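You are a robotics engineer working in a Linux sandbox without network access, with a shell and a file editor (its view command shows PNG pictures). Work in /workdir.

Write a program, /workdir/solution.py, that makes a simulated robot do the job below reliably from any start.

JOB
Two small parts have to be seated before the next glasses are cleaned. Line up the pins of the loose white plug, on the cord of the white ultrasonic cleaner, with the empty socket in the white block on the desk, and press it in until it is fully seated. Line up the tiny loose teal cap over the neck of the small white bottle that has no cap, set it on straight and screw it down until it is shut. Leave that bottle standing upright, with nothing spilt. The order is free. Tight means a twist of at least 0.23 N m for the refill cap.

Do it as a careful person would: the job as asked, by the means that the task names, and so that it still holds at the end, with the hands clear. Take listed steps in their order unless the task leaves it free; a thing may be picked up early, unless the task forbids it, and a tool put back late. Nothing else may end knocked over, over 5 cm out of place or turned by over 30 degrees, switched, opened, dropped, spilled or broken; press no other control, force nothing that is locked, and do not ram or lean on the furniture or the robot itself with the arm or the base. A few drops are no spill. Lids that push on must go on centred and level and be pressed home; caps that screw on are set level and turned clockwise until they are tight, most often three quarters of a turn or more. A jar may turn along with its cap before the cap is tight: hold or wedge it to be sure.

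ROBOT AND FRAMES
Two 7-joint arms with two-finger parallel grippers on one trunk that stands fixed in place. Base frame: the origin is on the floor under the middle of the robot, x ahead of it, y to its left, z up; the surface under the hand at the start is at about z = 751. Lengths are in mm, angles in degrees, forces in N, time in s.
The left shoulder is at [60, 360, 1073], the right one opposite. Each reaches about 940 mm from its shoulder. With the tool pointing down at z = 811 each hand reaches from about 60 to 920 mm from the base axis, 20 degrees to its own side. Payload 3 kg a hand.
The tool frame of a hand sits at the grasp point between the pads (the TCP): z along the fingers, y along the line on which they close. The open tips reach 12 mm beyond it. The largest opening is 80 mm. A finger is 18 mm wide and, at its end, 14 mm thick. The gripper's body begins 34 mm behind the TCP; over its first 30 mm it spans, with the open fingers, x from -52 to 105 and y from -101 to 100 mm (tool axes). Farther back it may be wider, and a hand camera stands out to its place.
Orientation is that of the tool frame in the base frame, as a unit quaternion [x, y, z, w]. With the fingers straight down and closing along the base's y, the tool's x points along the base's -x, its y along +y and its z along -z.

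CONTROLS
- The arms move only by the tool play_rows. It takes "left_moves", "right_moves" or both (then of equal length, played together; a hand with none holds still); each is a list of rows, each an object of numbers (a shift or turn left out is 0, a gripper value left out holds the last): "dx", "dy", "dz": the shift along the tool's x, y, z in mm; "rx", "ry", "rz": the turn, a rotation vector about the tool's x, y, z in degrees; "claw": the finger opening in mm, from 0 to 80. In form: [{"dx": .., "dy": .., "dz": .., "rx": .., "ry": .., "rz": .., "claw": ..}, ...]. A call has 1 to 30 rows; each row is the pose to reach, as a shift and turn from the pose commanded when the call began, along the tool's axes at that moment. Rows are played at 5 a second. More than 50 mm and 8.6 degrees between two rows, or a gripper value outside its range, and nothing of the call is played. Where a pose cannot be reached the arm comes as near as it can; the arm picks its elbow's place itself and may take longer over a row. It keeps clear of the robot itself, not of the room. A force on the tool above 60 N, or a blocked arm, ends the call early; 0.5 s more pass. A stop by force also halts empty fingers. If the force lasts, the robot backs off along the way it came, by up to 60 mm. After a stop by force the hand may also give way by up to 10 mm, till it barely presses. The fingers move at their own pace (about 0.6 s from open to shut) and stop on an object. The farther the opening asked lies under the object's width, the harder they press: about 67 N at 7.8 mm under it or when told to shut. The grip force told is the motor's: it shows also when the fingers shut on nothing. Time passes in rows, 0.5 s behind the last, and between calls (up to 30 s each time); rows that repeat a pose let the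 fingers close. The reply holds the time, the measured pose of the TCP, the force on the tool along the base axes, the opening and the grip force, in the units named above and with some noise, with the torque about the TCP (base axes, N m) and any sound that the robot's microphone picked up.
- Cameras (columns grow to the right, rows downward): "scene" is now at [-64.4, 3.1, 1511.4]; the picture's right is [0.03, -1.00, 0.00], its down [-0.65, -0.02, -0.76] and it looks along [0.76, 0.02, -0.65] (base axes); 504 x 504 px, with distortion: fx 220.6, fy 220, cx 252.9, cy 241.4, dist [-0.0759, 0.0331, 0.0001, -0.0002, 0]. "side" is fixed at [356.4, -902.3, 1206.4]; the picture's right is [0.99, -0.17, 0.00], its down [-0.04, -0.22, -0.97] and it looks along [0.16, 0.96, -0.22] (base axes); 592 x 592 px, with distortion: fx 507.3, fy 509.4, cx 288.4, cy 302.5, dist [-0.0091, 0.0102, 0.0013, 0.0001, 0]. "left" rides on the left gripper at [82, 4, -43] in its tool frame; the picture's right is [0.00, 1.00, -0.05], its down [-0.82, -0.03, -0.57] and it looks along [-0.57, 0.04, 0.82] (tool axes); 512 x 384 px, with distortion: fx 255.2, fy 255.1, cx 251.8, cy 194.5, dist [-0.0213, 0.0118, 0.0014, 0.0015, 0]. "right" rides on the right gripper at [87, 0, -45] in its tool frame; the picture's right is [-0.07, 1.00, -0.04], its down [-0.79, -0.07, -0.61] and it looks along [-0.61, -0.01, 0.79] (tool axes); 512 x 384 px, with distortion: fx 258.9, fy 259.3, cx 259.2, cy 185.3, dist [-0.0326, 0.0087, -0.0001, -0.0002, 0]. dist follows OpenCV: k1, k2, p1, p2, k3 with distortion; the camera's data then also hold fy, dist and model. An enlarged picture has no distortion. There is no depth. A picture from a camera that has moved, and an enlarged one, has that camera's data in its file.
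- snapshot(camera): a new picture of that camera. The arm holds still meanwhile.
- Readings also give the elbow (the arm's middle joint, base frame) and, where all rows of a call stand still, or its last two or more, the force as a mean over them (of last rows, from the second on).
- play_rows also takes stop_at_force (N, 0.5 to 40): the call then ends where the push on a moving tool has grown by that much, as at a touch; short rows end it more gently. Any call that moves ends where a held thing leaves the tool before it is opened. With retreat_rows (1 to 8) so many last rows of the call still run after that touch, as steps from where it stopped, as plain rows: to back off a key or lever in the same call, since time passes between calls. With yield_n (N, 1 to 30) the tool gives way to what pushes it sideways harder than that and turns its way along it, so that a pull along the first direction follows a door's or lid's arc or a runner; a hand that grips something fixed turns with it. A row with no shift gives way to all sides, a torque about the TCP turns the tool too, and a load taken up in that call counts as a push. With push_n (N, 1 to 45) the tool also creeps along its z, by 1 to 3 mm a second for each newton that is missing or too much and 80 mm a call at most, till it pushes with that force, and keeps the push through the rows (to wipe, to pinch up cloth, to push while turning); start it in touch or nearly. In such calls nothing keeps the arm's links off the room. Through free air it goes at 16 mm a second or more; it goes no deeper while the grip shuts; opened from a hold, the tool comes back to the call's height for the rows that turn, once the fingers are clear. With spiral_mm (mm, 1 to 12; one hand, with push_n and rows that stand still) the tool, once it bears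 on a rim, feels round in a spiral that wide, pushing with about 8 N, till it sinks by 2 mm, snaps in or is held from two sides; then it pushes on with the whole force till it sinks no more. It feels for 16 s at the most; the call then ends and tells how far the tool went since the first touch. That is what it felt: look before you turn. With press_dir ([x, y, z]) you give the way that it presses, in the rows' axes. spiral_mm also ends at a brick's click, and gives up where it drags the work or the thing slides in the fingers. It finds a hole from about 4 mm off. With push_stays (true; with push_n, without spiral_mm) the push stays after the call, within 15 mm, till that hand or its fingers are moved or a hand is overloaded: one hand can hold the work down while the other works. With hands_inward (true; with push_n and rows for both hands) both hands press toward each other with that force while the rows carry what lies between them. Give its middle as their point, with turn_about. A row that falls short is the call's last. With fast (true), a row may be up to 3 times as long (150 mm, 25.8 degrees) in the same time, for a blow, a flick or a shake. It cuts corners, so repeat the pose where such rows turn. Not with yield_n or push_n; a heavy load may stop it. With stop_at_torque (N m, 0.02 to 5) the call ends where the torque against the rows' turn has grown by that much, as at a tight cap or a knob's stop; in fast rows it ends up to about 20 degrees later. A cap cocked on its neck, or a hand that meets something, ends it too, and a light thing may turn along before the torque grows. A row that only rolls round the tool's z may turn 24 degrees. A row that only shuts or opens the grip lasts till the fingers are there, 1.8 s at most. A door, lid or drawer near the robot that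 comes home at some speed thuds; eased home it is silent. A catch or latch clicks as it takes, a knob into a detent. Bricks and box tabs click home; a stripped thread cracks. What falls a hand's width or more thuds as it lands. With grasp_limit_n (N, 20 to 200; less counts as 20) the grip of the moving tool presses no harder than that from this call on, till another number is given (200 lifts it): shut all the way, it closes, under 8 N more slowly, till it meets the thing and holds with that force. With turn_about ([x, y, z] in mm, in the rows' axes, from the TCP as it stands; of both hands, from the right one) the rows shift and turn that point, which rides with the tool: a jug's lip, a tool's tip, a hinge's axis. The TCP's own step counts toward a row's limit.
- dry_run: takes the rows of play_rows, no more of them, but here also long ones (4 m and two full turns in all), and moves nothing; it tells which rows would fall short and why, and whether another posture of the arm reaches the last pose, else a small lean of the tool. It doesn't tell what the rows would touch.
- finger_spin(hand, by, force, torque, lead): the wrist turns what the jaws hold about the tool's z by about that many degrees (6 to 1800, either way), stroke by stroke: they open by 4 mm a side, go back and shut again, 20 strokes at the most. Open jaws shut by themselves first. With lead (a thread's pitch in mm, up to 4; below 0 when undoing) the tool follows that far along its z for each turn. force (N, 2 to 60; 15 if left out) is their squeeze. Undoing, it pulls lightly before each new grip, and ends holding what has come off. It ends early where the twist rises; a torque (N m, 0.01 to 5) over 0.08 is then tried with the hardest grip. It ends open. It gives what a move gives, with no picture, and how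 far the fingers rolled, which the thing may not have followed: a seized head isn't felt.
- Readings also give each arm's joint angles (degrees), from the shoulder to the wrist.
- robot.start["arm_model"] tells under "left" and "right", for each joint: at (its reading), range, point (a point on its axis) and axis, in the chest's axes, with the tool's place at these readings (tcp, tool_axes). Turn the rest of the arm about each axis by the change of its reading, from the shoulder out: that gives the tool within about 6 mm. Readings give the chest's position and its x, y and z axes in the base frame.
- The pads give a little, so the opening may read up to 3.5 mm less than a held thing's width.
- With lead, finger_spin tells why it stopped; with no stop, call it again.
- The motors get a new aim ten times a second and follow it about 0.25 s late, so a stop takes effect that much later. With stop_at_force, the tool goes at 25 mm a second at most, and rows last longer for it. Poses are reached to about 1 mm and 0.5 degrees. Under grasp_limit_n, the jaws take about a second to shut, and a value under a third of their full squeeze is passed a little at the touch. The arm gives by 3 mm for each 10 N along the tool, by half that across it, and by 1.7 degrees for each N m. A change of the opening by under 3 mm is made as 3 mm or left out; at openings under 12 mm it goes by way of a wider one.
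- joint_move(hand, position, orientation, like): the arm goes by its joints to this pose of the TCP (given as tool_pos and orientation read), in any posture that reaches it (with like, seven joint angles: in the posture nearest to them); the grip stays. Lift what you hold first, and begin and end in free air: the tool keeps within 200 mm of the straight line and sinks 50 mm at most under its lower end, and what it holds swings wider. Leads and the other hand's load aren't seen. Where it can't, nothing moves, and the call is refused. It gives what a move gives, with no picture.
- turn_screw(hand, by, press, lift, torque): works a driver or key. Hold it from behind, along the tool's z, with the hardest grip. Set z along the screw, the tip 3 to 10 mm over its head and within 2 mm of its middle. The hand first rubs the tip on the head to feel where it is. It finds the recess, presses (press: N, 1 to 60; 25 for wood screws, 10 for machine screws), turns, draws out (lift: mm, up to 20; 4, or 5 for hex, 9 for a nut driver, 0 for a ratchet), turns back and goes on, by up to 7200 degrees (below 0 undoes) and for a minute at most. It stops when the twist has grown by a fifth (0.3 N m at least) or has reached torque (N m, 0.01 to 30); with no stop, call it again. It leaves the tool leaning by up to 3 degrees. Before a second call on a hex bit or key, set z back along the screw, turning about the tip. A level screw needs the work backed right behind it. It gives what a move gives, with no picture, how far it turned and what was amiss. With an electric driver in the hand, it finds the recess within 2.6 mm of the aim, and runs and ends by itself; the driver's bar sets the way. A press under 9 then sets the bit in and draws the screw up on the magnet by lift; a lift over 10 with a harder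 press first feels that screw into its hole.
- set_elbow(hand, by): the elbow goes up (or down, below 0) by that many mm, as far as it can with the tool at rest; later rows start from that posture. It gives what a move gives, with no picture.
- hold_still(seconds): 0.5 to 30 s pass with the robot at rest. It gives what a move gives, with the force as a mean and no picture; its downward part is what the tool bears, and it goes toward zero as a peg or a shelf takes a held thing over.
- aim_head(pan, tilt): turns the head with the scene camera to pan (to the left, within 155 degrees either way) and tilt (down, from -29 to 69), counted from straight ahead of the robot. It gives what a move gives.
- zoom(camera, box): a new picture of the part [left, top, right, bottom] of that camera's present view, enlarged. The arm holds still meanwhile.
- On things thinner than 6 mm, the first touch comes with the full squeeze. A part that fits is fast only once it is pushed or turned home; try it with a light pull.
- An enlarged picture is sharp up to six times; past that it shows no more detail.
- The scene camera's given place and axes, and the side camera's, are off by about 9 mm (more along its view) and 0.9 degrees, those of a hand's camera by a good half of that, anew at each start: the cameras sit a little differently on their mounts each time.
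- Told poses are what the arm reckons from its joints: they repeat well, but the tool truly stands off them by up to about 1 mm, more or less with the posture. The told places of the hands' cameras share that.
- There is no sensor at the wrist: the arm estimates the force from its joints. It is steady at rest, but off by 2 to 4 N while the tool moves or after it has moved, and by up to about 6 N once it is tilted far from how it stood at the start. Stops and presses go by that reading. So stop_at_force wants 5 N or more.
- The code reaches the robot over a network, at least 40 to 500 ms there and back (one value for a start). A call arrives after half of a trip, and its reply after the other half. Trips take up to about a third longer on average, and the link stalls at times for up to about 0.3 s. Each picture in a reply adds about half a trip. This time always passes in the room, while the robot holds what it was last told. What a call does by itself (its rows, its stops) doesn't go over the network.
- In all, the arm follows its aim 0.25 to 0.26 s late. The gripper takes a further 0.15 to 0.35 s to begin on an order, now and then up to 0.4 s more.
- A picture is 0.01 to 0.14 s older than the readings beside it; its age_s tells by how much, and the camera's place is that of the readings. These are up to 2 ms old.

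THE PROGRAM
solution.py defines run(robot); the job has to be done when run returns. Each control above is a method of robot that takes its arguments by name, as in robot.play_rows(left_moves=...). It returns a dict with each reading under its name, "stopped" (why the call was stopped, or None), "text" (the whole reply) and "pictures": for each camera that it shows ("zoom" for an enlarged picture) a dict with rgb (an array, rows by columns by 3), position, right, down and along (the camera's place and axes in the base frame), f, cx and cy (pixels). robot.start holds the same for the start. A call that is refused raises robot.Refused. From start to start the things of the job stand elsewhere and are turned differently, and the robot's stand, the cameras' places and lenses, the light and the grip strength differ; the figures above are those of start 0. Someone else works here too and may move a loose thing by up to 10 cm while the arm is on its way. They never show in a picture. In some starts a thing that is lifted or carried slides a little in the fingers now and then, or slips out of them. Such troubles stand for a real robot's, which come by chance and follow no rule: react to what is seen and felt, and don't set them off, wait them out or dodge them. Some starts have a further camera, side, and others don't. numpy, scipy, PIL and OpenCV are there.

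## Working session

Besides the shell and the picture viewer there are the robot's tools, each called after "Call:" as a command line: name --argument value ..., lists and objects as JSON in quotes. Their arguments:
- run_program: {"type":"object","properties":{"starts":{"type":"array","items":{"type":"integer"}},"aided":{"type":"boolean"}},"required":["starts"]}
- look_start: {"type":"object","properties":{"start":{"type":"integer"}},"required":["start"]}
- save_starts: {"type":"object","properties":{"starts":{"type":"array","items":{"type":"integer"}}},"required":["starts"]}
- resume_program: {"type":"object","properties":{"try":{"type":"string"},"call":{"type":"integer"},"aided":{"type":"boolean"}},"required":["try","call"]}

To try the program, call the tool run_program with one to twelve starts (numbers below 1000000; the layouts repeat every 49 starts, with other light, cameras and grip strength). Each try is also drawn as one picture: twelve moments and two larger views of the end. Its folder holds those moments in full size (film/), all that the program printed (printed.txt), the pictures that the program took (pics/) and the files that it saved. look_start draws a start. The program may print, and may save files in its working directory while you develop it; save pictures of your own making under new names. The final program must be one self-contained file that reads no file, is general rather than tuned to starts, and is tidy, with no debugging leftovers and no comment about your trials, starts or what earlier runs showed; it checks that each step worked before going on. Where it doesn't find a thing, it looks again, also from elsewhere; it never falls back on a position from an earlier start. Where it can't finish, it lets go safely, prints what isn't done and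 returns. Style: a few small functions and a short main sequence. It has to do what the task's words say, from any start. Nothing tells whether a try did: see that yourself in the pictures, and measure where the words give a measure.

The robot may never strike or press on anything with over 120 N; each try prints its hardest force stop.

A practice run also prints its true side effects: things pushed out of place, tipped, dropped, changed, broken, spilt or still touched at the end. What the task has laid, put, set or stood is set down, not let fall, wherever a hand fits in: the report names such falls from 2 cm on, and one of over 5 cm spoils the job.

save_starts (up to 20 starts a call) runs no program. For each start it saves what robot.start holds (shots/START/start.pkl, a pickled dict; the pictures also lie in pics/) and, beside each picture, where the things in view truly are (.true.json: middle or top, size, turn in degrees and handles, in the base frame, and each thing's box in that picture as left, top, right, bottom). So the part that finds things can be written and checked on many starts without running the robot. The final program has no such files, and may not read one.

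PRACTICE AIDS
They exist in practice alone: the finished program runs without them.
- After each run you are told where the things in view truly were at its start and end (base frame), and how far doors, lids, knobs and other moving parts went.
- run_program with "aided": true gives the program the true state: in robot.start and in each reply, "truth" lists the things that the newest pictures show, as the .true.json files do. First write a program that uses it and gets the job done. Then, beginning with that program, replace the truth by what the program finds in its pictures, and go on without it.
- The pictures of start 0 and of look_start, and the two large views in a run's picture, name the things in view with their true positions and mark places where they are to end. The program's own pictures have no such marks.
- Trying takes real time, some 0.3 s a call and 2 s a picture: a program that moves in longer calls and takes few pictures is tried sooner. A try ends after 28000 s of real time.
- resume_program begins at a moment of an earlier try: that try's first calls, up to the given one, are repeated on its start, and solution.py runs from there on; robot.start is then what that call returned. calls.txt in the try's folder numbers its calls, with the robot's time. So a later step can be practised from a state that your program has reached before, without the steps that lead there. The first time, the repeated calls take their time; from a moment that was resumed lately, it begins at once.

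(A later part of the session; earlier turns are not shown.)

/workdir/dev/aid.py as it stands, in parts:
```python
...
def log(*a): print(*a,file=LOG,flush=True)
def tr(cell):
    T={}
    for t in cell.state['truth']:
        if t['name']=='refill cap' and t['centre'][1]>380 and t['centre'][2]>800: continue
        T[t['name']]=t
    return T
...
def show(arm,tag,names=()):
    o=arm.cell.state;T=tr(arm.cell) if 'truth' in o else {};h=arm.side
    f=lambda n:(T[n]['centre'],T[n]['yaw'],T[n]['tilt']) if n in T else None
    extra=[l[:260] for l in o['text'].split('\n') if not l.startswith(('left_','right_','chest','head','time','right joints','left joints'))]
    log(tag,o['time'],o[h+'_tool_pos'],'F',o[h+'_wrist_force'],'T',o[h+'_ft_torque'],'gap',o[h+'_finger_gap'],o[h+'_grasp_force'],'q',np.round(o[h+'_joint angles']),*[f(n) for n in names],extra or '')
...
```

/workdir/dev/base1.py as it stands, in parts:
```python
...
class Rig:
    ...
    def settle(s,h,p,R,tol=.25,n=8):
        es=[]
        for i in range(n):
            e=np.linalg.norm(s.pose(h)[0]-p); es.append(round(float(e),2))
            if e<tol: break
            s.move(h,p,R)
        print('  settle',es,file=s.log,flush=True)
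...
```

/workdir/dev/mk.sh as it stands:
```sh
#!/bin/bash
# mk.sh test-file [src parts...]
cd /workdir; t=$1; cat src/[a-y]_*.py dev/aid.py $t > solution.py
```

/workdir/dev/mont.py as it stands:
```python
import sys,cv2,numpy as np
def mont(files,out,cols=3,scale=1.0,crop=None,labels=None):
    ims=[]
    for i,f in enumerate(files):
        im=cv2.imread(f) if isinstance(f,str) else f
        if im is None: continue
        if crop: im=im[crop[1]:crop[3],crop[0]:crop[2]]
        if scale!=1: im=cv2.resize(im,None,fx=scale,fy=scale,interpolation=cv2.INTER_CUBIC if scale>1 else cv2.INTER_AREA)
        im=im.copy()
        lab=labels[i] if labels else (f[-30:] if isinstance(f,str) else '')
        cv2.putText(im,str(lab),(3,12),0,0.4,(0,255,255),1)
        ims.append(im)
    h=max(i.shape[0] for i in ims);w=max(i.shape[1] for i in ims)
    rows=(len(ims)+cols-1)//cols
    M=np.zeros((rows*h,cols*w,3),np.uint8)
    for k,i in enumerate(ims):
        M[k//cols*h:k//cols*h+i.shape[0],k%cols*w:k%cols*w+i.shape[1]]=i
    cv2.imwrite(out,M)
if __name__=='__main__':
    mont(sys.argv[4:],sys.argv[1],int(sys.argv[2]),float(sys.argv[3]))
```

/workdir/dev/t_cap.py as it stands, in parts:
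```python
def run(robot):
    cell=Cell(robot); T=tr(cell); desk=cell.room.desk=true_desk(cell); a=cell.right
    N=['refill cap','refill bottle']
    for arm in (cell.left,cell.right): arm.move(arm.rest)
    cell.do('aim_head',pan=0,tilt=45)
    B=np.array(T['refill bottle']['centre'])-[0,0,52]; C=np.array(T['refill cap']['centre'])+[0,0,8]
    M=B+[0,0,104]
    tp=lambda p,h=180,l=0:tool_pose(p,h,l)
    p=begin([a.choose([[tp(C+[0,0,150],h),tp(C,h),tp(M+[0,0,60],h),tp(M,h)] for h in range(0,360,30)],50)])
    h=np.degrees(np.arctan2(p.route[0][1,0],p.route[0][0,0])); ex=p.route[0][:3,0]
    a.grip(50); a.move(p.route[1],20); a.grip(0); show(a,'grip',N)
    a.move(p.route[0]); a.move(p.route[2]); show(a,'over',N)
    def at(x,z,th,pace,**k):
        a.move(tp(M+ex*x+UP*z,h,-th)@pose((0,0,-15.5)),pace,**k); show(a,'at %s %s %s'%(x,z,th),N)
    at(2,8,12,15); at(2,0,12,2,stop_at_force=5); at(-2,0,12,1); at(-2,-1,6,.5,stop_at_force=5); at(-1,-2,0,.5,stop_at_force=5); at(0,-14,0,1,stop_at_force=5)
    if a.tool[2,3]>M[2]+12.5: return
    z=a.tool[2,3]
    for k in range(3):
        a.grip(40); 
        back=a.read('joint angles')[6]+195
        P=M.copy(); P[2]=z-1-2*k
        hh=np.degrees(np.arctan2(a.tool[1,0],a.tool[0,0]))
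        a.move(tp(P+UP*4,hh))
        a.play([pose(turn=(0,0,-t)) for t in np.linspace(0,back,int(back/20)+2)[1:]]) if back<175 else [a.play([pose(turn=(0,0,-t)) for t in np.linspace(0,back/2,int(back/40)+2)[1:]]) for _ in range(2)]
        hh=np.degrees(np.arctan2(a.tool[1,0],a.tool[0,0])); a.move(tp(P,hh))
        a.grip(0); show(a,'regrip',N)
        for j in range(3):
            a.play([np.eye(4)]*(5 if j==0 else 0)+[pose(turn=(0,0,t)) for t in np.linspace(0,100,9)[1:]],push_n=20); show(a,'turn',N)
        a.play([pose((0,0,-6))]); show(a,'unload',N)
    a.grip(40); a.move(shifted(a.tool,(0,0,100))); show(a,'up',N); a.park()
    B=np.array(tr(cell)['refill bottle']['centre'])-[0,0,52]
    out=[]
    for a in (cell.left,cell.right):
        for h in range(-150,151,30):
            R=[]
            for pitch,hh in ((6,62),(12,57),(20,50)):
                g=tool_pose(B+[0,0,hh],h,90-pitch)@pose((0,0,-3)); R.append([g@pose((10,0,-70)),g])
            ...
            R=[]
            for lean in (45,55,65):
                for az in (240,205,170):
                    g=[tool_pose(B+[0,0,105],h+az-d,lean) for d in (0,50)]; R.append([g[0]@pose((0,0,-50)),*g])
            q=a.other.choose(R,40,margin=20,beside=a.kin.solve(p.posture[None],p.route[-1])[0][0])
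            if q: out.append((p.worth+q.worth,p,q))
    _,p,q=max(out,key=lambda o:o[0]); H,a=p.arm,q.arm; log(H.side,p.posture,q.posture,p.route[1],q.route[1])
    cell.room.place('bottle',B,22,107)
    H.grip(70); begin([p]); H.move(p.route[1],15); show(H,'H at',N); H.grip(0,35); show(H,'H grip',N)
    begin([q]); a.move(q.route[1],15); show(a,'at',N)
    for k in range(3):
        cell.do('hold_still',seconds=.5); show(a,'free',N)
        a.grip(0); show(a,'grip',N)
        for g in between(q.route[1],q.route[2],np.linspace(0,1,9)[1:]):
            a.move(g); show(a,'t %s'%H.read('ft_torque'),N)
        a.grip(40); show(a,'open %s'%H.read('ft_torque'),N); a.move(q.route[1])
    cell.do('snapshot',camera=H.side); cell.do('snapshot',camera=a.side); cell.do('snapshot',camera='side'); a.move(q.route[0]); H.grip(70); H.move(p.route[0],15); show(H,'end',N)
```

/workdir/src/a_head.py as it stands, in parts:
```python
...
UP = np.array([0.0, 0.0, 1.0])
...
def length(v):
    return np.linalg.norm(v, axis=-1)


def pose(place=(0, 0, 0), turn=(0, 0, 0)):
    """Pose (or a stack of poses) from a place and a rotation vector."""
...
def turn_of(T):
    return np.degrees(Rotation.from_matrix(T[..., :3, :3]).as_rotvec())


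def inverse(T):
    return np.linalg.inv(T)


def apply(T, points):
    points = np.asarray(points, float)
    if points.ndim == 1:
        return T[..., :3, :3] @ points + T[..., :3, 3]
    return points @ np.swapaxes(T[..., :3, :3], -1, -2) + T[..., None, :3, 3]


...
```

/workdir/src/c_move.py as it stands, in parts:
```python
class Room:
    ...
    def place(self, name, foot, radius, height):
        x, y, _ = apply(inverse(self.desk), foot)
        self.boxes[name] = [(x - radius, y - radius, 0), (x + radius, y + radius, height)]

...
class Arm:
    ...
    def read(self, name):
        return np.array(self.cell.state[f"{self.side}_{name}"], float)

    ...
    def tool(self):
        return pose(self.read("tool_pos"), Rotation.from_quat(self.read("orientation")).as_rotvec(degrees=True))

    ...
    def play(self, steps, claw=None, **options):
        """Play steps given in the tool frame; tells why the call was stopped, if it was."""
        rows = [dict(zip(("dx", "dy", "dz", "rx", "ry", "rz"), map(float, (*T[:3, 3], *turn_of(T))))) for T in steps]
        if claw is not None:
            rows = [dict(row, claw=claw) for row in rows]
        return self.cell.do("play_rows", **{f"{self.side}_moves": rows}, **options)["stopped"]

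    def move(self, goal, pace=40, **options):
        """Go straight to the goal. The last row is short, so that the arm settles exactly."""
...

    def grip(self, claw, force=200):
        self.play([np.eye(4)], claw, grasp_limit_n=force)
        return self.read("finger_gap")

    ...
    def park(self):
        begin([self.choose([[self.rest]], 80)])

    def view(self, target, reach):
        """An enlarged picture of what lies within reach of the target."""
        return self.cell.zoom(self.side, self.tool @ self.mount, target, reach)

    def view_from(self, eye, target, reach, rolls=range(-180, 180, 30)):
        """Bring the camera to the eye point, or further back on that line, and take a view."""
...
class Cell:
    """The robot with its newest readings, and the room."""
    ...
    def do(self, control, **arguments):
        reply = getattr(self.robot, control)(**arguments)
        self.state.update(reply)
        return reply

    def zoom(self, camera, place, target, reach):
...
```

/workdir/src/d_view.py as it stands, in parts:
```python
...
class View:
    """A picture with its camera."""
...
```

```bash
cd /workdir && d=$(ls -d runs/*|tail -1); sed -E 's/ q \[[^]]*\]//; s/\.0([],) ])/\1/g' $d/log.txt | cut -c1-260; python3 dev/mont.py /tmp/a.png 3 1 $(ls $d/pics/*.png | tail -n 3)
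```

```text
grip 14.7 [536.8, -65.2, 756.3] F [-1.6, -0.2, -0.4] T [-0.08, -0.22, -0.12] gap 24 49.8 ([536, -66, 748], -110, 0) ([505, 48, 792], 152, 0) 
over 17.6 [504.7, 47.4, 904.5] F [-0.3, 0.7, -1] T [-0.04, -0.2, -0.09] gap 24 50.7 ([504, 46, 896], -110, 0) ([505, 48, 792], 152, 0) 
at 2 8 12 19.1 [502.2, 43.7, 866.8] F [-0.7, -0.4, -0.7] T [0.16, -0.1, -0.13] gap 24 50.1 ([503, 44, 858], -110, 12) ([505, 48, 792], 152, 0) 
at 2 0 12 20.7 [502.6, 43.9, 859.8] F [-0.5, -0.7, 0.2] T [0.17, -0.08, -0.08] gap 24 50.1 ([503, 44, 851], -110, 12) ([505, 48, 792], 152, 0) 
at -2 0 12 21.5 [505, 46.3, 859.2] F [-1.9, -1.3, 0.9] T [0.39, -0.26, -0.1] gap 24 50.3 ([505, 47, 851], -110, 12) ([506, 48, 793], 152, 0) 
at -2 -1 6 23.3 [505, 47.9, 859.5] F [0.3, 0.6, 3.6] T [0, -0.03, -0.18] gap 24 49.9 ([505, 48, 851], -110, 6) ([506, 48, 792], 152, 0) 
at -1 -2 0 24.7 [505, 48.2, 858.3] F [-1.8, 0.9, 1.8] T [-0.12, -0.33, -0.3] gap 24 50.2 ([505, 47, 850], -110, 3) ([505, 48, 793], 152, 0) ["stopped in row 4 (right hand): the force on the tool changed by as much as was asked; the commanded pose now lies on t
at 0 -14 0 27.6 [504.4, 48.5, 853] F [-0.6, -0.6, 1.2] T [0.13, -0.27, -0.09] gap 24 50 ([504, 47, 845], -110, 1) ([505, 48, 793], 153, 1) ["stopped in row 11 (right hand): the force on the tool changed by as much as was asked; the commanded pose now lies on t
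regrip 34.6 [505, 47.5, 852] F [0.9, 0.8, -1.2] T [-0.02, 0.08, -0.07] gap 24.5 50.4 ([506, 48, 844], -110, 0) ([505, 48, 792], 153, 0) 
turn 38 [505.4, 49.5, 851.1] F [-3.4, -1.8, 15.7] T [-0.26, -0.12, -0.14] gap 24.5 50.4 ([506, 49, 844], 150, 1) ([506, 49, 793], 152, 0) 
turn 40.2 [506.6, 49.7, 850] F [-2.9, 0, 17.7] T [-0.15, -0.04, -0.24] gap 24.5 49.8 ([506, 49, 843], 50, 0) ([506, 49, 792], 152, 0) 
turn 42.4 [506.9, 48.7, 849.2] F [-4.4, -2.5, 20.6] T [-0.03, 0, -0.28] gap 24.5 50.6 ([506, 49, 842], -50, 0) ([506, 49, 792], 151, 0) 
unload 43.2 [506.7, 48.6, 849.2] F [-0.9, 1.8, 8.6] T [0.05, -0.08, -0.3] gap 24.5 50.1 ([506, 49, 842], -50, 0) ([506, 49, 792], 151, 0) 
regrip 52.1 [504.9, 47.5, 850] F [-0.2, 0.8, -1.6] T [-0.17, -0.19, -0.18] gap 24 49.9 ([506, 49, 842], -50, 0) ([506, 49, 792], 151, 0) 
turn 55.4 [505.1, 51.4, 849] F [-1.7, 2.2, 19.8] T [-0.24, -0.08, -0.22] gap 24 49.6 ([507, 49, 841], -150, 0) ([507, 49, 792], 151, 0) 
turn 57.6 [507.8, 50.6, 848.1] F [3.2, 3, 17.9] T [-0.05, 0.06, -0.4] gap 24 49.7 ([506, 49, 840], 110, 1) ([506, 49, 793], 151, 0) 
turn 59.8 [506.8, 49.7, 846.7] F [1.2, 0.8, 21.4] T [-0.1, 0.16, -0.07] gap 24 49.5 ([506, 52, 840], 10, 0) ([506, 52, 792], 94, 0) 
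unload 60.6 [506.5, 49.4, 846.8] F [3.6, 3.1, 9.5] T [-0.09, 0.11, -0.19] gap 24 49.6 ([506, 51, 840], 10, 0) ([506, 51, 792], 94, 0) 
regrip 69.6 [504.8, 47.1, 847.1] F [1.6, 0.3, -1.6] T [0.11, 0.22, -0.2] gap 24 50 ([507, 50, 840], 10, 1) ([507, 50, 793], 94, 1) 
turn 72.8 [506.7, 49.5, 846.2] F [2.5, -1.4, 19.6] T [-0.13, 0.17, 0.1] gap 24 50.8 ([510, 46, 840], -90, 0) ([510, 46, 792], -7, 0) 
turn 75 [507, 49.6, 845.7] F [-0.4, -1, 21.9] T [-0.03, 0.06, -0.04] gap 24 49.8 ([504, 47, 840], 170, 0) ([504, 47, 792], -107, 0) 
turn 77.2 [506.9, 49.8, 845.3] F [0.2, -0.3, 21.2] T [0.04, 0.01, -0.2] gap 24 50.1 ([505, 53, 840], 70, 0) ([505, 53, 792], 153, 0) 
unload 78 [506.4, 48.7, 845.2] F [2.2, 2.3, 8.9] T [0.07, -0.02, -0.16] gap 24 50.1 ([505, 52, 840], 70, 0) ([505, 52, 792], 153, 0) 
up 80.8 [504.7, 47.6, 940.1] F [1.6, -0.3, -2.1] T [-0.05, 0.12, -0.13] gap 40.1 0 ([505, 52, 840], 70, 0) ([505, 52, 792], 153, 0) 
right [  40.67   31.59   20.22  130.88 -115.65   69.87  -23.11] [ 3.58 50.66 17.43 83.43 28.14 98.07 36.65] [[  0.34  -0.     0.94 502.18]
 [  0.    -1.    -0.    52.  ]
 [  0.94   0.    -0.34 791.03]
 [  0.     0.     0.     1.  ]] [[ -0.38  -0.42  -0.82 505.  ]
 [ -0.18   0.91  -0.38  52.  ]
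 [  0.91   0.    -0.42 845.  ]
 [  0.     0.     0.     1.  ]]
H at 98.6 [502.5, 51.9, 790.8] F [-4.5, 0.7, 3.8] T [-0.31, -0.25, 0.24] gap 70.1 0.1 ([505, 52, 840], 70, 0) ([505, 52, 792], 153, 0) 
H grip 101.1 [502, 52, 790.8] F [-4.9, 0.8, 3.7] T [-0.31, -0.15, 0.02] gap 40.8 27.8 ([505, 52, 840], 70, 0) ([505, 52, 792], 153, 0) 
at 110 [504.6, 51.8, 844.9] F [-0.9, -0.3, -0.7] T [-0.05, 0, -0.13] gap 79.9 0.2 ([505, 52, 840], 70, 0) ([505, 52, 792], 153, 0) 
free 111.1 [505, 52, 845] F [-0.8, -0.2, -1] T [-0.08, 0.07, -0.14] gap 79.9 0 ([505, 52, 840], 70, 0) ([505, 52, 792], 153, 0) 
grip 112.5 [505, 52, 845] F [-0.7, -0.4, -0.8] T [-0.03, -0.01, -0.12] gap 24 49.9 ([505, 52, 840], 70, 0) ([505, 52, 792], 153, 0) 
t [-0.23 -0.21 -0.4 ] 113.5 [505.1, 51.8, 845] F [-1.2, -0.1, -1.3] T [-0.14, 0.05, 0.32] gap 24 50.4 ([505, 52, 840], 66, 0) ([505, 52, 792], 151, 0) 
t [-0.19 -0.11 -0.06] 114.5 [504.7, 51.8, 845.2] F [-5, -3.4, 1.6] T [-0.14, -0.28, -0.11] gap 24 49.9 ([504, 52, 840], 60, 1) ([504, 52, 793], 144, 1) 
t [ 0.05 -0.43  0.12] 116.1 [505.5, 51.9, 845.3] F [-1.9, -3.4, 0.6] T [-0.12, -0.17, -0.18] gap 24 50.1 ([505, 52, 840], 54, 1) ([504, 52, 793], 138, 0) 
t [-0.09 -0.28 -0.4 ] 117 [505.4, 51.6, 845.3] F [-3.8, -3.5, 4.7] T [-0.19, -0.25, 0.26] gap 24 50.4 ([505, 52, 840], 49, 1) ([504, 52, 793], 134, 1) 
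t [-0.26 -0.28 -0.38] 118.1 [504.1, 51.8, 845.4] F [-2.7, -6.4, 5] T [-0.33, 0.03, 0.27] gap 24.2 50.3 ([503, 52, 840], 44, 1) ([503, 52, 793], 129, 1) 
t [-0.25 -0.31 -0.23] 119.1 [505.1, 51.4, 845.3] F [-2.7, -5.6, 4.3] T [-0.22, -0.11, -0.05] gap 24.2 50.2 ([503, 52, 840], 45, 1) ([502, 52, 793], 129, 1) 
t [-0.21 -0.29 -0.21] 120.1 [504.8, 51.6, 845.2] F [-3.5, -6.9, 8.4] T [-0.2, -0.09, -0.02] gap 24.2 50 ([503, 52, 840], 45, 1) ([503, 52, 793], 129, 1) 
t [-0.41 -0.28  0.  ] 121.1 [505.4, 51.9, 845.2] F [-4.2, -9, 6.6] T [-0.19, -0.16, -0.15] gap 24 49.8 ([503, 53, 840], 45, 1) ([503, 53, 793], 129, 1) 
open [-0.22 -0.33  0.3 ] 123.1 [505.3, 51.1, 844.9] F [-2.5, -2.6, 0.6] T [-0.25, -0.14, -0.53] gap 40.1 0.1 ([503, 51, 840], 46, 0) ([502, 51, 793], 130, 0) 
free 127.3 [505, 54.3, 842.9] F [-1.8, -0.7, -0.5] T [-0.13, -0.02, -0.18] gap 40.1 0 ([503, 51, 840], 47, 0) ([502, 51, 793], 130, 0) 
grip 128.4 [504.9, 53.6, 843.2] F [-0.5, -2.2, -1.2] T [-0.27, 0.03, -0.16] gap 24.2 50.5 ([502, 52, 840], 47, 0) ([502, 52, 793], 130, 0) 
t [-0.17 -0.37 -0.45] 129.4 [505.6, 52.6, 844.2] F [-1.9, -1.9, -3.5] T [0.1, -0.07, 0.45] gap 24.2 49.9 ([502, 52, 841], 44, 0) ([502, 52, 794], 129, 0) 
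t [-0.37 -0.17 -0.66] 130.4 [504.5, 51.5, 844.5] F [-0.9, -2.2, -3.8] T [-0.14, 0.02, -0.03] gap 24.5 49.8 ([502, 51, 841], 45, 0) ([502, 52, 794], 129, 0) 
t [-0.17 -0.36 -0.17] 131.4 [505.1, 52.2, 845.2] F [-2.4, -1.1, -4.8] T [-0.1, -0.09, -0.07] gap 24.2 50.1 ([502, 52, 842], 45, 1) ([503, 52, 795], 129, 1) 
t [-0.42 -0.28 -0.31] 132.4 [505.5, 52, 844.9] F [-2.7, -2.6, -5.1] T [-0.09, -0.04, 0.22] gap 24 50.3 ([502, 52, 842], 44, 1) ([503, 52, 794], 129, 1) 
t [-0.19 -0.19 -0.79] 133.4 [504.9, 52, 845.1] F [-0.3, -3.2, -4.9] T [-0.18, -0.08, 0.35] gap 24 49.7 ([501, 53, 842], 43, 1) ([502, 53, 794], 128, 1) 
t [-0.23 -0.06 -0.43] 134.4 [504.6, 51.7, 844.9] F [-1.8, -3.5, -5.3] T [-0.14, 0.08, -0.03] gap 24.5 49.9 ([501, 53, 842], 43, 1) ([502, 52, 794], 128, 1) 
t [-0.55 -0.22 -0.49] 135.3 [504.7, 51.8, 845.2] F [-4.5, -5.5, -4] T [-0.08, -0.01, -0.21] gap 24.5 49.6 ([502, 53, 842], 44, 1) ([503, 52, 794], 128, 1) 
t [-0.31 -0.37 -0.1 ] 136.3 [504.9, 51.8, 845.1] F [-3.5, -4.8, -4.4] T [-0.16, 0.07, -0.2] gap 24 50 ([502, 53, 842], 44, 1) ([503, 53, 794], 128, 1) 
open [-0.23 -0.44  0.04] 137.9 [505, 52.1, 845.2] F [0.2, -2, -0.6] T [-0.09, -0.09, -0.4] gap 40.1 0 ([502, 52, 840], 45, 1) ([502, 52, 793], 129, 1) 
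free 141.2 [505.1, 52.6, 845.9] F [-0.2, -1.7, -0.3] T [-0.05, 0, -0.39] gap 40.1 0.1 ([502, 52, 840], 45, 1) ([502, 52, 793], 129, 1) 
grip 142.4 [505.2, 52.6, 845.9] F [-0.5, -1.7, -0.1] T [0, -0.04, -0.4] gap 24 50.2 ([502, 52, 840], 45, 1) ([502, 52, 793], 129, 1) 
t [-0.02 -0.01 -0.48] 143.4 [505.4, 52.1, 845.4] F [-3.7, 0.4, 2.7] T [-0.03, -0.08, 0.43] gap 24.2 49.9 ([502, 51, 840], 43, 1) ([502, 51, 793], 128, 1) 
t [-0.09 -0.04 -0.44] 144.4 [504.6, 51.5, 845.4] F [-3.3, -0.4, 3.1] T [-0.08, 0.09, 0.17] gap 24.2 50.3 ([503, 51, 840], 44, 0) ([503, 51, 793], 128, 0) 
t [-0.32  0.03 -0.31] 145.3 [504.6, 52, 845.2] F [-1.9, -3.1, 2.5] T [-0.06, 0.16, -0.29] gap 24.2 49.7 ([503, 52, 840], 45, 0) ([503, 52, 793], 128, 0) 
t [-0.29 -0.22 -0.31] 146.3 [505, 51.7, 845.2] F [-4.1, -2.7, 1.8] T [-0.03, 0.11, 0.09] gap 24 50 ([502, 52, 840], 44, 1) ([503, 52, 793], 128, 1) 
t [-0.2  -0.11 -0.57] 147.3 [505.9, 51.6, 845.2] F [-3.8, -2.6, 7.4] T [-0.19, -0.02, 0.49] gap 24 50 ([502, 52, 840], 43, 0) ([502, 52, 793], 128, 0) 
t [-0.26 -0.1  -0.42] 148.3 [505, 51.6, 844.9] F [-1.4, -4, 6.5] T [-0.08, 0.13, 0.04] gap 24.5 50.2 ([502, 53, 840], 43, 0) ([502, 52, 792], 128, 0) 
t [-0.32 -0.05 -0.22] 149.3 [504.5, 51.8, 845] F [-2.9, -4.9, 6.1] T [-0.1, 0.01, -0.12] gap 24.2 49.9 ([503, 53, 840], 44, 0) ([503, 53, 792], 128, 0) 
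t [-0.38 -0.19 -0.05] 150.3 [504.8, 52, 845] F [-2.7, -5.2, 5.9] T [-0.26, 0.05, -0.06] gap 24 49.7 ([502, 53, 840], 44, 0) ([503, 53, 792], 128, 0) 
open [-0.1  -0.39  0.15] 151.4 [505.8, 53.8, 843.4] F [-1.4, -1.3, 0.8] T [-0.14, -0.03, -0.44] gap 40.1 0 ([502, 52, 841], 46, 1) ([502, 52, 793], 129, 1) 
end 158.2 [439.8, 52.5, 824.8] F [-3.3, 0.1, 2.8] T [-0.25, -0.37, 0.2] gap 69.6 0.1 ([503, 52, 840], 46, 0) ([503, 52, 792], 129, 0) 
```

```bash
cd /workdir && python3 - <<'E'
p='dev/t_cap.py'; s=open(p).read()
a=s.index("    for k in range(3):\n        cell.do('hold_still'"); b=s.index("    cell.do('snapshot',camera=H.side)")
s=s[:a]+'''    for k in range(3):
        cell.do('hold_still',seconds=.5); show(a,'free %s'%H.read('ft_torque'),N)
        a.grip(0); show(a,'grip %s'%H.read('ft_torque'),N)
        o=[]
        for j in range(14):
            ax=a.tool[:3,:3].T@-UP
            a.play([pose(turn=ax*t) for t in ([1],[.5,1,1.5,2],[1,2,3])[k]]); T=tr(cell)
            o.append((a.read('ft_torque')[2],H.read('ft_torque')[2],T[N[0]]['yaw'],T[N[1]]['yaw'],length(H.read('wrist_force'))))
            if 'sound' in cell.state['text'] or 'crack' in cell.state['text']: show(a,'snd')
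        log(np.array(o).T)
        a.grip(40); show(a,'open %s'%H.read('ft_torque'),N); a.move(q.route[1])
'''+s[b:]
s=s.replace("H.grip(0,35)","H.grip(0)").replace("for k in range(3):\n        a.grip(40); ","for k in range(2):\n        a.grip(40); ")
open(p,'w').write(s)
E
dev/mk.sh dev/t_cap.py
```

```text
(no output)
```

Call:
run_program --starts '[38,5]' --aided true

```text
start 38: the program crashed; ended at 7 s after 3 calls; force stops 0; side effects: none; picture: runs/017_start38/film.png
truly, at the start (base frame, mm): ultrasonic cleaner plug middle [583.0, 19.0, 764.0], turned 60.0 degrees; socket middle [783.0, -135.0, 823.0], turned -93.0 degrees; refill bottle middle [387.0, 156.0, 795.0], turned -125.0 degrees; keyboard middle [791.0, 190.0, 1032.0], turned -91.0 degrees; cleaner lid middle [615.0, 268.0, 836.0], turned to -0.0 degrees (shut 0.0, open 98.0); cleaner start button middle [551.0, 211.0, 827.0], slid to -0.0 (shut 0.0, open 2.0); ultrasonic cleaner middle [604.0, 268.0, 785.0], turned -93.0 degrees; refill cap middle [565.0, 564.0, 844.0], turned -138.0 degrees; empty refill bottle middle [565.0, 564.0, 796.0], turned -138.0 degrees; computer mouse middle [972.0, 11.0, 1039.0], turned -110.0 degrees; lens brush middle [699.0, 467.0, 751.0], turned -42.0 degrees; ultrasonic cleaner cord middle [612.0, 25.0, 753.0]; reading glasses middle [750.0, 163.0, 765.0], turned -85.0 degrees; monitor screen middle [924.0, 576.0, 1250.0], turned to -0.0 degrees (shut 0.0, open 15.0)
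truly, at the end (base frame, mm): ultrasonic cleaner plug middle [583.0, 19.0, 764.0], turned 60.0 degrees; socket middle [783.0, -135.0, 823.0], turned -93.0 degrees; refill bottle middle [387.0, 156.0, 795.0], turned -125.0 degrees; refill cap middle [565.0, 564.0, 844.0], turned -138.0 degrees; measuring jug middle [416.0, 663.0, 815.0], turned -93.0 degrees
truly, parts that move: cleaner lid turns from 0 (shut) to 98 (open) degrees: -0 at the start, -0 to -0 on the way, -0 at the end; cleaner start button slides from 0 (shut) to 2 (open) mm: -0 at the start, -0 to -0 on the way, -0 at the end; monitor screen turns from 0 (shut) to 15 (open) degrees: -0 at the start, -0 to -0 on the way, -0 at the end
Traceback (most recent call last):
  File "solution.py", line 352, in run
    B=np.array(T['refill bottle']['centre'])-[0,0,52]; C=np.array(T['refill cap']['centre'])+[0,0,8]
                                                                  ~^^^^^^^^^^^^^^
KeyError: 'refill cap'

start 5: the program crashed; ended at 6 s after 3 calls; force stops 0; side effects: none; picture: runs/017_start5/film.png
truly, at the start (base frame, mm): ultrasonic cleaner plug middle [762.0, -23.0, 778.0], turned 63.0 degrees; socket middle [973.0, -184.0, 836.0], turned -90.0 degrees; refill bottle middle [446.0, -19.0, 808.0], turned -167.0 degrees; cleaner start button middle [726.0, 151.0, 840.0], slid to -0.0 (shut 0.0, open 2.0); keyboard middle [966.0, 141.0, 1044.0], turned -88.0 degrees; cleaner lid middle [787.0, 211.0, 849.0], turned to -0.0 degrees (shut 0.0, open 98.0); ultrasonic cleaner middle [776.0, 211.0, 798.0], turned -90.0 degrees; refill cap middle [710.0, 506.0, 857.0], turned -53.0 degrees
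truly, at the end (base frame, mm): ultrasonic cleaner plug middle [762.0, -23.0, 778.0], turned 63.0 degrees; socket middle [973.0, -184.0, 836.0], turned -90.0 degrees; refill bottle middle [446.0, -19.0, 808.0], turned -167.0 degrees; measuring jug middle [522.0, 613.0, 828.0], turned -49.0 degrees
truly, parts that move: cleaner start button slides from 0 (shut) to 2 (open) mm: -0 at the start, -0 to -0 on the way, -0 at the end; cleaner lid turns from 0 (shut) to 98 (open) degrees: -0 at the start, -0 to -0 on the way, -0 at the end
Traceback (most recent call last):
  File "solution.py", line 352, in run
    B=np.array(T['refill bottle']['centre'])-[0,0,52]; C=np.array(T['refill cap']['centre'])+[0,0,8]
                                                                  ~^^^^^^^^^^^^^^
KeyError: 'refill cap'
```

```bash
cd /workdir && for d in runs/017*; do echo $d; sed -E 's/ q \[[^]]*\]//; s/\.0([],) ])/\1/g' $d/log.txt | cut -c1-190 | tail -n +8; done; python3 dev/mont.py /tmp/a.png 3 1 $(for d in runs/017*; do ls $d/pics/*.png | tail -n 3; done)
```

```text
runs/017_start38
runs/017_start5
```

View /tmp/a.png

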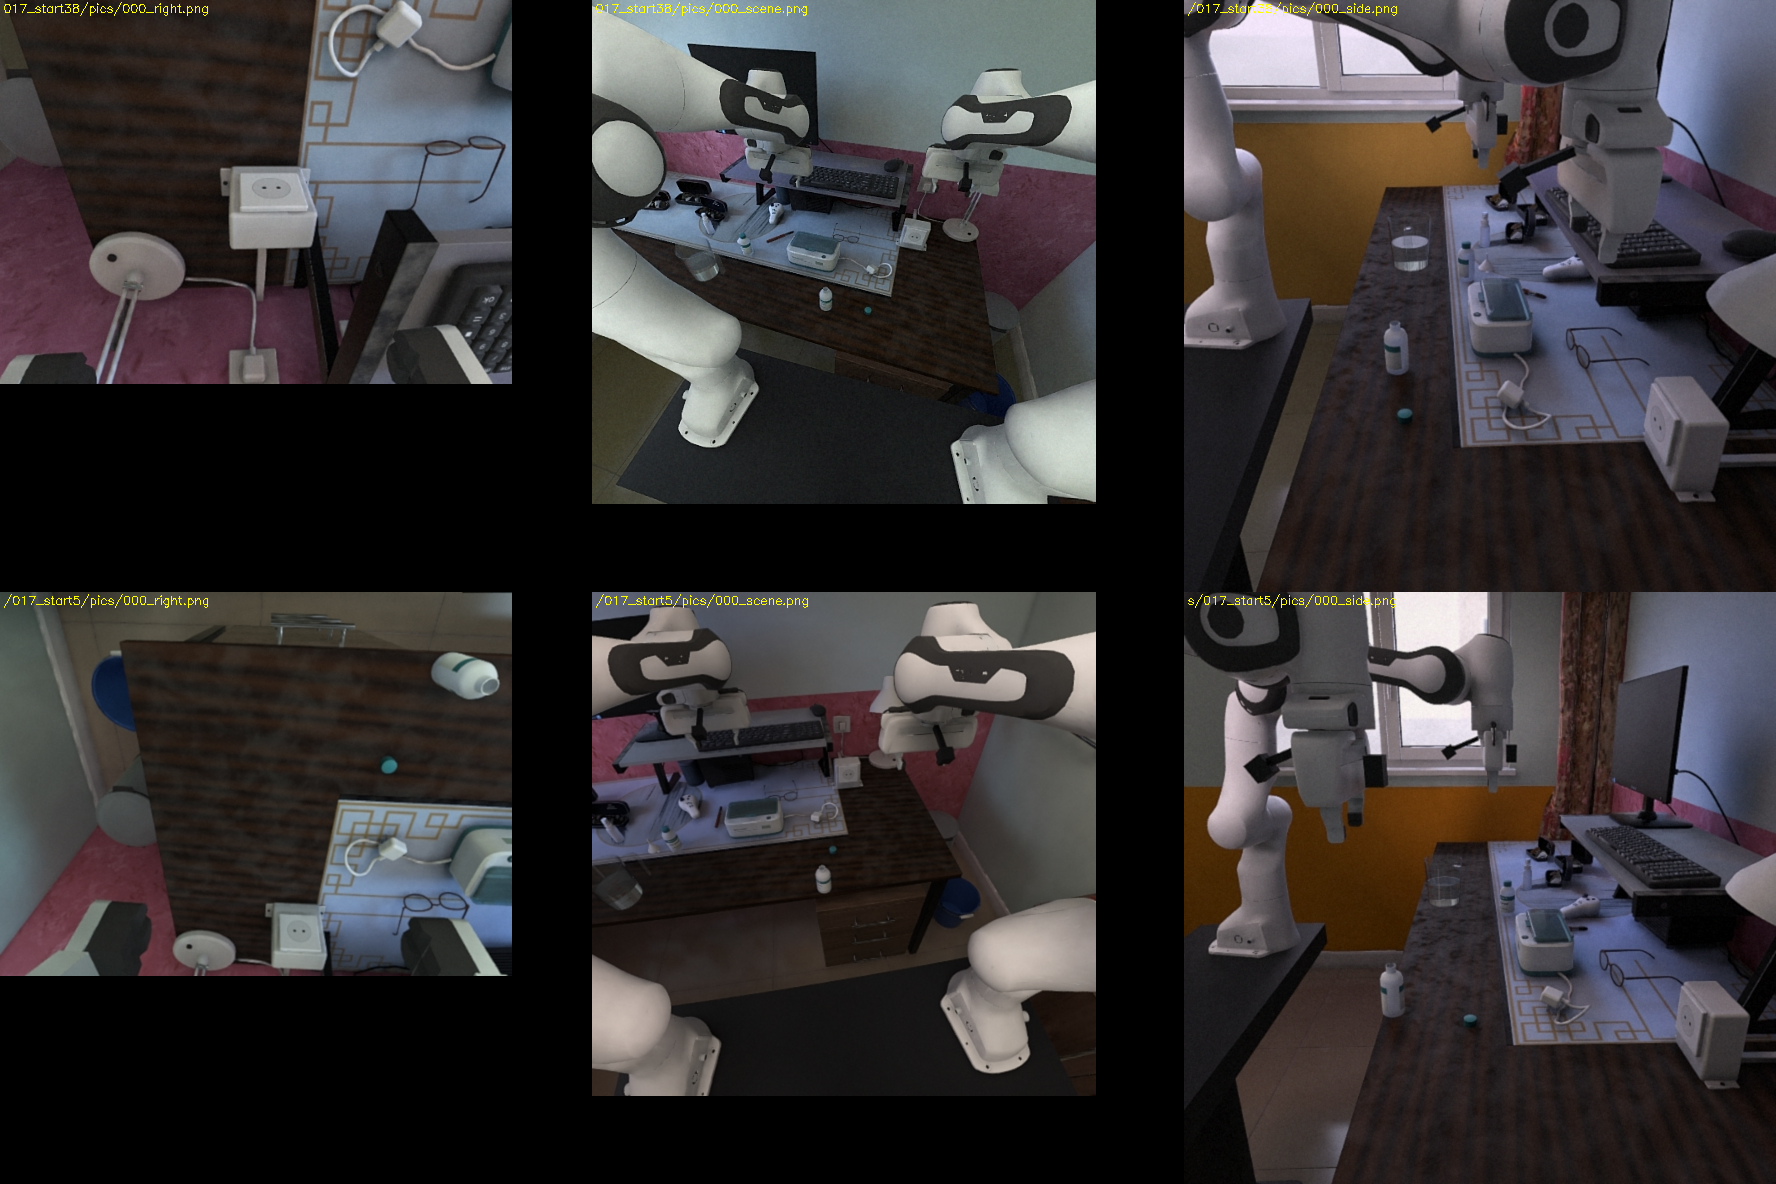

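```bash
cd /workdir && cat >> dev/aid.py <<'E'
DATA={}
def keep(tag,v):
    DATA.setdefault(tag,[]).append(dict(rgb=v.rgb.astype(np.uint8),position=v.pose[:3,3],right=v.pose[:3,0],down=v.pose[:3,1],along=v.pose[:3,2],f=v.focal,cx=v.middle[0],cy=v.middle[1])); return v
def dump(): pickle.dump(DATA,open('data.pkl','wb'))
class Spy:
    def __init__(s,r): s.r=r; s.start=r.start; s.Refused=r.Refused; s.note(r.start)
    def note(s,o):
        for t in o.get('truth',[]):
            if t['name']=='refill cap' and t['centre'][1]>380 and t['centre'][2]>800: continue
            DATA.setdefault('truth',{}).setdefault(t['name'],[]).append(t)
        return o
    def __getattr__(s,n): return lambda **k: s.note(getattr(s.r,n)(**k))
def collect(cell):
    desk=cell.room.desk; D=lambda *p:apply(desk,p); now=lambda n:np.array(DATA['truth'][n][-1]['centre'])
    sc=View(cell.do('snapshot',camera='scene')['pictures']['scene'])
    keep('scene_socket',cell.zoom('scene',sc.pose,(870,-170,830),260))
    keep('scene_front',cell.zoom('scene',sc.pose,D(-420,250,40),380))
    keep('scene_cap',cell.zoom('scene',sc.pose,D(-370,115,10),170))
    keep('scene_mat',cell.zoom('scene',sc.pose,D(-130,150,20),220))
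    B=now('refill bottle')-[0,0,52]; cell.room.place('bottle',B,22,107)
    a=cell.left
    for eye,roll in (((-330,60,260),[0,30,-30]),((-220,40,220),[-90,-60,60,90]),((-200,0,330),[150,180,-150])):
        keep('left_socket',a.view_from(D(*eye),D(0,0,80),75,roll)); show(a,'v')
    keep('left_cap',a.view_from(now('refill cap')+[-80,40,220],now('refill cap'),50))
    keep('left_bottle',a.view_from(B+[-60,80,260],B+[0,0,70],80))
    a.park(); a=cell.right
    for eye,roll in (((-280,-20,230),[0]),((-170,-130,200),[-90,-60]),((-190,90,230),[60,90]),((-140,0,170),[0]),((-150,-20,300),[150,180,-150])):
        keep('socket',a.view_from(D(*eye),D(0,0,80),75,roll)); show(a,'v')
    for eye in ((-200,-30,270),(-380,110,260),(-300,290,300),(-220,140,330)):
        keep('mat',a.view_from(D(*eye),D(-130,160,20),200)); keep('plug',a.view(now('ultrasonic cleaner plug'),60)); show(a,'v')
    for d in ((-90,-60,200),(30,-100,200)):
        keep('cap',a.view_from(now('refill cap')+d,now('refill cap'),50))
    for d in ((-100,-60,250),(30,-110,250)):
        keep('bottle',a.view_from(now('refill bottle')-[0,0,52]+d,now('refill bottle')+[0,0,18],80)); keep('neck',a.view(now('refill bottle')+[0,0,52],30))
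    dump()
E
python3 - <<'E'
p='/workdir/dev/t_cap.py'; s=open(p).read()
s=s.replace("Cell(robot)","Cell(Spy(robot))").replace("    B=np.array(T['refill bottle']['centre'])-[0,0,52]; C=","    collect(cell); T={k:v[-1] for k,v in DATA['truth'].items()}; cell.do('snapshot',camera='right')\n    B=np.array(T['refill bottle']['centre'])-[0,0,52]; C=")
s=s.replace("a.move(p.route[2]); show(a,'over',N)","a.settle(p.route[2]); cell.do('snapshot',camera='right'); show(a,'over',N)").replace("a.move(p.route[1],20); a.grip(0)","a.settle(p.route[1]); a.grip(0)")
open(p,'w').write(s)
p='/workdir/src/c_move.py'; s=open(p).read()
s=s.replace('''    def grip(self''','''    def settle(self, goal):
        """Go to the goal and take out what error is left."""
        self.move(goal, 20)
        for _ in range(3):
            step = inverse(self.tool) @ goal
            if max(length(step[:3, 3]), length(turn_of(step))) < 0.3:
                break
            self.play([step @ pose((0, 0, -2.5))] * 2 + [step])

    def grip(self''')
open(p,'w').write(s)
E
dev/mk.sh dev/t_cap.py
```

```text
(no output)
```

Call:
run_program --starts '[38]' --aided true

```text
start 38: the program ran to its end; ended at 114 s after 86 calls; force stops 0; side effects: refill/cap is still touched; picture: runs/018_start38/film.png
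truly, at the start (base frame, mm): ultrasonic cleaner plug middle [583.0, 19.0, 764.0], turned 60.0 degrees; socket middle [783.0, -135.0, 823.0], turned -93.0 degrees; refill bottle middle [387.0, 156.0, 795.0], turned -125.0 degrees; keyboard middle [791.0, 190.0, 1032.0], turned -91.0 degrees; cleaner lid middle [615.0, 268.0, 836.0], turned to -0.0 degrees (shut 0.0, open 98.0); cleaner start button middle [551.0, 211.0, 827.0], slid to -0.0 (shut 0.0, open 2.0); ultrasonic cleaner middle [604.0, 268.0, 785.0], turned -93.0 degrees; refill cap middle [565.0, 564.0, 844.0], turned -138.0 degrees; empty refill bottle middle [565.0, 564.0, 796.0], turned -138.0 degrees; computer mouse middle [972.0, 11.0, 1039.0], turned -110.0 degrees; lens brush middle [699.0, 467.0, 751.0], turned -42.0 degrees; ultrasonic cleaner cord middle [612.0, 25.0, 753.0]; reading glasses middle [750.0, 163.0, 765.0], turned -85.0 degrees; monitor screen middle [924.0, 576.0, 1250.0], turned to -0.0 degrees (shut 0.0, open 15.0)
truly, at the end (base frame, mm): ultrasonic cleaner plug middle [583.0, 19.0, 764.0], turned 60.0 degrees; socket middle [783.0, -135.0, 823.0], turned -93.0 degrees; refill bottle middle [387.0, 158.0, 795.0], turned -126.0 degrees; refill cap middle [387.0, 158.0, 854.0], turned -138.0 degrees; cleaner start button middle [551.0, 211.0, 827.0], slid to -0.0 (shut 0.0, open 2.0); ultrasonic cleaner middle [604.0, 268.0, 785.0], turned -93.0 degrees; cleaner lid middle [615.0, 268.0, 836.0], turned to -0.0 degrees (shut 0.0, open 98.0); ultrasonic cleaner cord middle [612.0, 25.0, 753.0]; reading glasses middle [750.0, 163.0, 765.0], turned -85.0 degrees; refill cap middle [565.0, 564.0, 844.0], turned -138.0 degrees; measuring jug middle [416.0, 663.0, 815.0],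 turned -93.0 degrees; keyboard middle [791.0, 190.0, 1032.0], turned -91.0 degrees
truly, parts that move: cleaner lid turns from 0 (shut) to 98 (open) degrees: -0 at the start, -0 to -0 on the way, -0 at the end; cleaner start button slides from 0 (shut) to 2 (open) mm: -0 at the start, -0 to -0 on the way, -0 at the end; monitor screen turns from 0 (shut) to 15 (open) degrees: -0 at the start, -0 to -0 on the way, -0 at the end; reading glasses right temple turns from 88 (shut) to 0 (open) degrees: 0 at the start, 0 to 0 on the way, 0 at the end; reading glasses left temple turns from 84 (shut) to 0 (open) degrees: 0 at the start, 0 to 0 on the way, 0 at the end; desk lamp switch slides from 0 (shut) to 2 (open) mm: -0 at the start, -0 to -0 on the way, -0 at the end; top pedestal drawer slides from 0 (shut) to 455 (open) mm: 0 at the start, 0 to 0 on the way, 0 at the end; middle pedestal drawer slides from 0 (shut) to 455 (open) mm: 0 at the start, 0 to 0 on the way, 0 at the end
```

```bash
cd /workdir && d=$(ls -d runs/*|tail -1); sed -E 's/\.0([],) ])/\1/g' $d/log.txt | cut -c1-200 | grep -v '^v '; python3 dev/mont.py /tmp/a.png 7 0.5 $(ls $d/pics/*.png | tail -n +6)
```

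```text
grip 96.2 [401.8, 3, 758.1] F [-0.1, -0.1, 0.8] T [0.12, -0.05, 0.12] gap 24.1 32.3 q [ 30.  30.  14. 134. -22.  18. -27.] ([402, 3, 750], -138, 0) ([387, 156, 795], -125, 0) 
over 104.5 [387.8, 156.5, 907.1] F [-0.8, 0, 1.1] T [0, -0.23, 0.14] gap 24.1 31.8 q [ 33.  25.  26. 113. -15.  45. -22.] ([388, 157, 899], -138, 0) ([387, 156, 795], -125, 0) ['taken']
at 2 8 12 106.2 [386.6, 150.8, 869.9] F [0.4, -0.7, 0.2] T [0.29, -0.09, 0.08] gap 24.1 32.2 q [ 28.  26.  28. 122. -12.  25. -27.] ([387, 153, 863], -138, 12) ([387, 156, 795], -125, 0) 
at 2 0 12 108 [386.6, 150.5, 862.4] F [0.5, 1.4, 0.2] T [0.07, -0.07, 0.08] gap 24.1 31.9 q [ 28.  28.  28. 122. -12.  24. -27.] ([387, 153, 855], -138, 12) ([387, 156, 795], -125, 0) 
at -2 0 12 108.9 [387.1, 154.4, 861.7] F [0.5, 2.5, -0.7] T [-0.18, -0.16, 0.02] gap 24.1 31.9 q [ 29.  28.  27. 122. -13.  24. -26.] ([387, 156, 854], -138, 12) ([387, 158, 795], -126, 0) 
at -2 -1 6 111 [387.6, 156.6, 861.7] F [0.7, 0.1, 0.6] T [0.07, -0.1, -0.07] gap 24.1 32.3 q [ 32.  29.  25. 118. -15.  32. -24.] ([388, 158, 854], -138, 6) ([388, 159, 795], -126, 0) 
at -1 -2 0 112.5 [386.5, 157.8, 862.1] F [0.6, -0.2, 2.7] T [0.07, 0.04, 0.03] gap 24.1 31.9 q [ 36.  30.  23. 113. -18.  41. -21.] ([387, 158, 854], -138, 0) ([387, 159, 795], -126, 0) 
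at 0 -14 0 113.9 [386.4, 157.6, 862.1] F [0.5, 0.6, 0.7] T [0.06, 0.04, 0.04] gap 24.1 32.4 q [ 36.  30.  23. 113. -18.  41. -21.] ([387, 158, 854], -138, 0) ([387, 158, 795], -126, 0) ["stopped in ro
```

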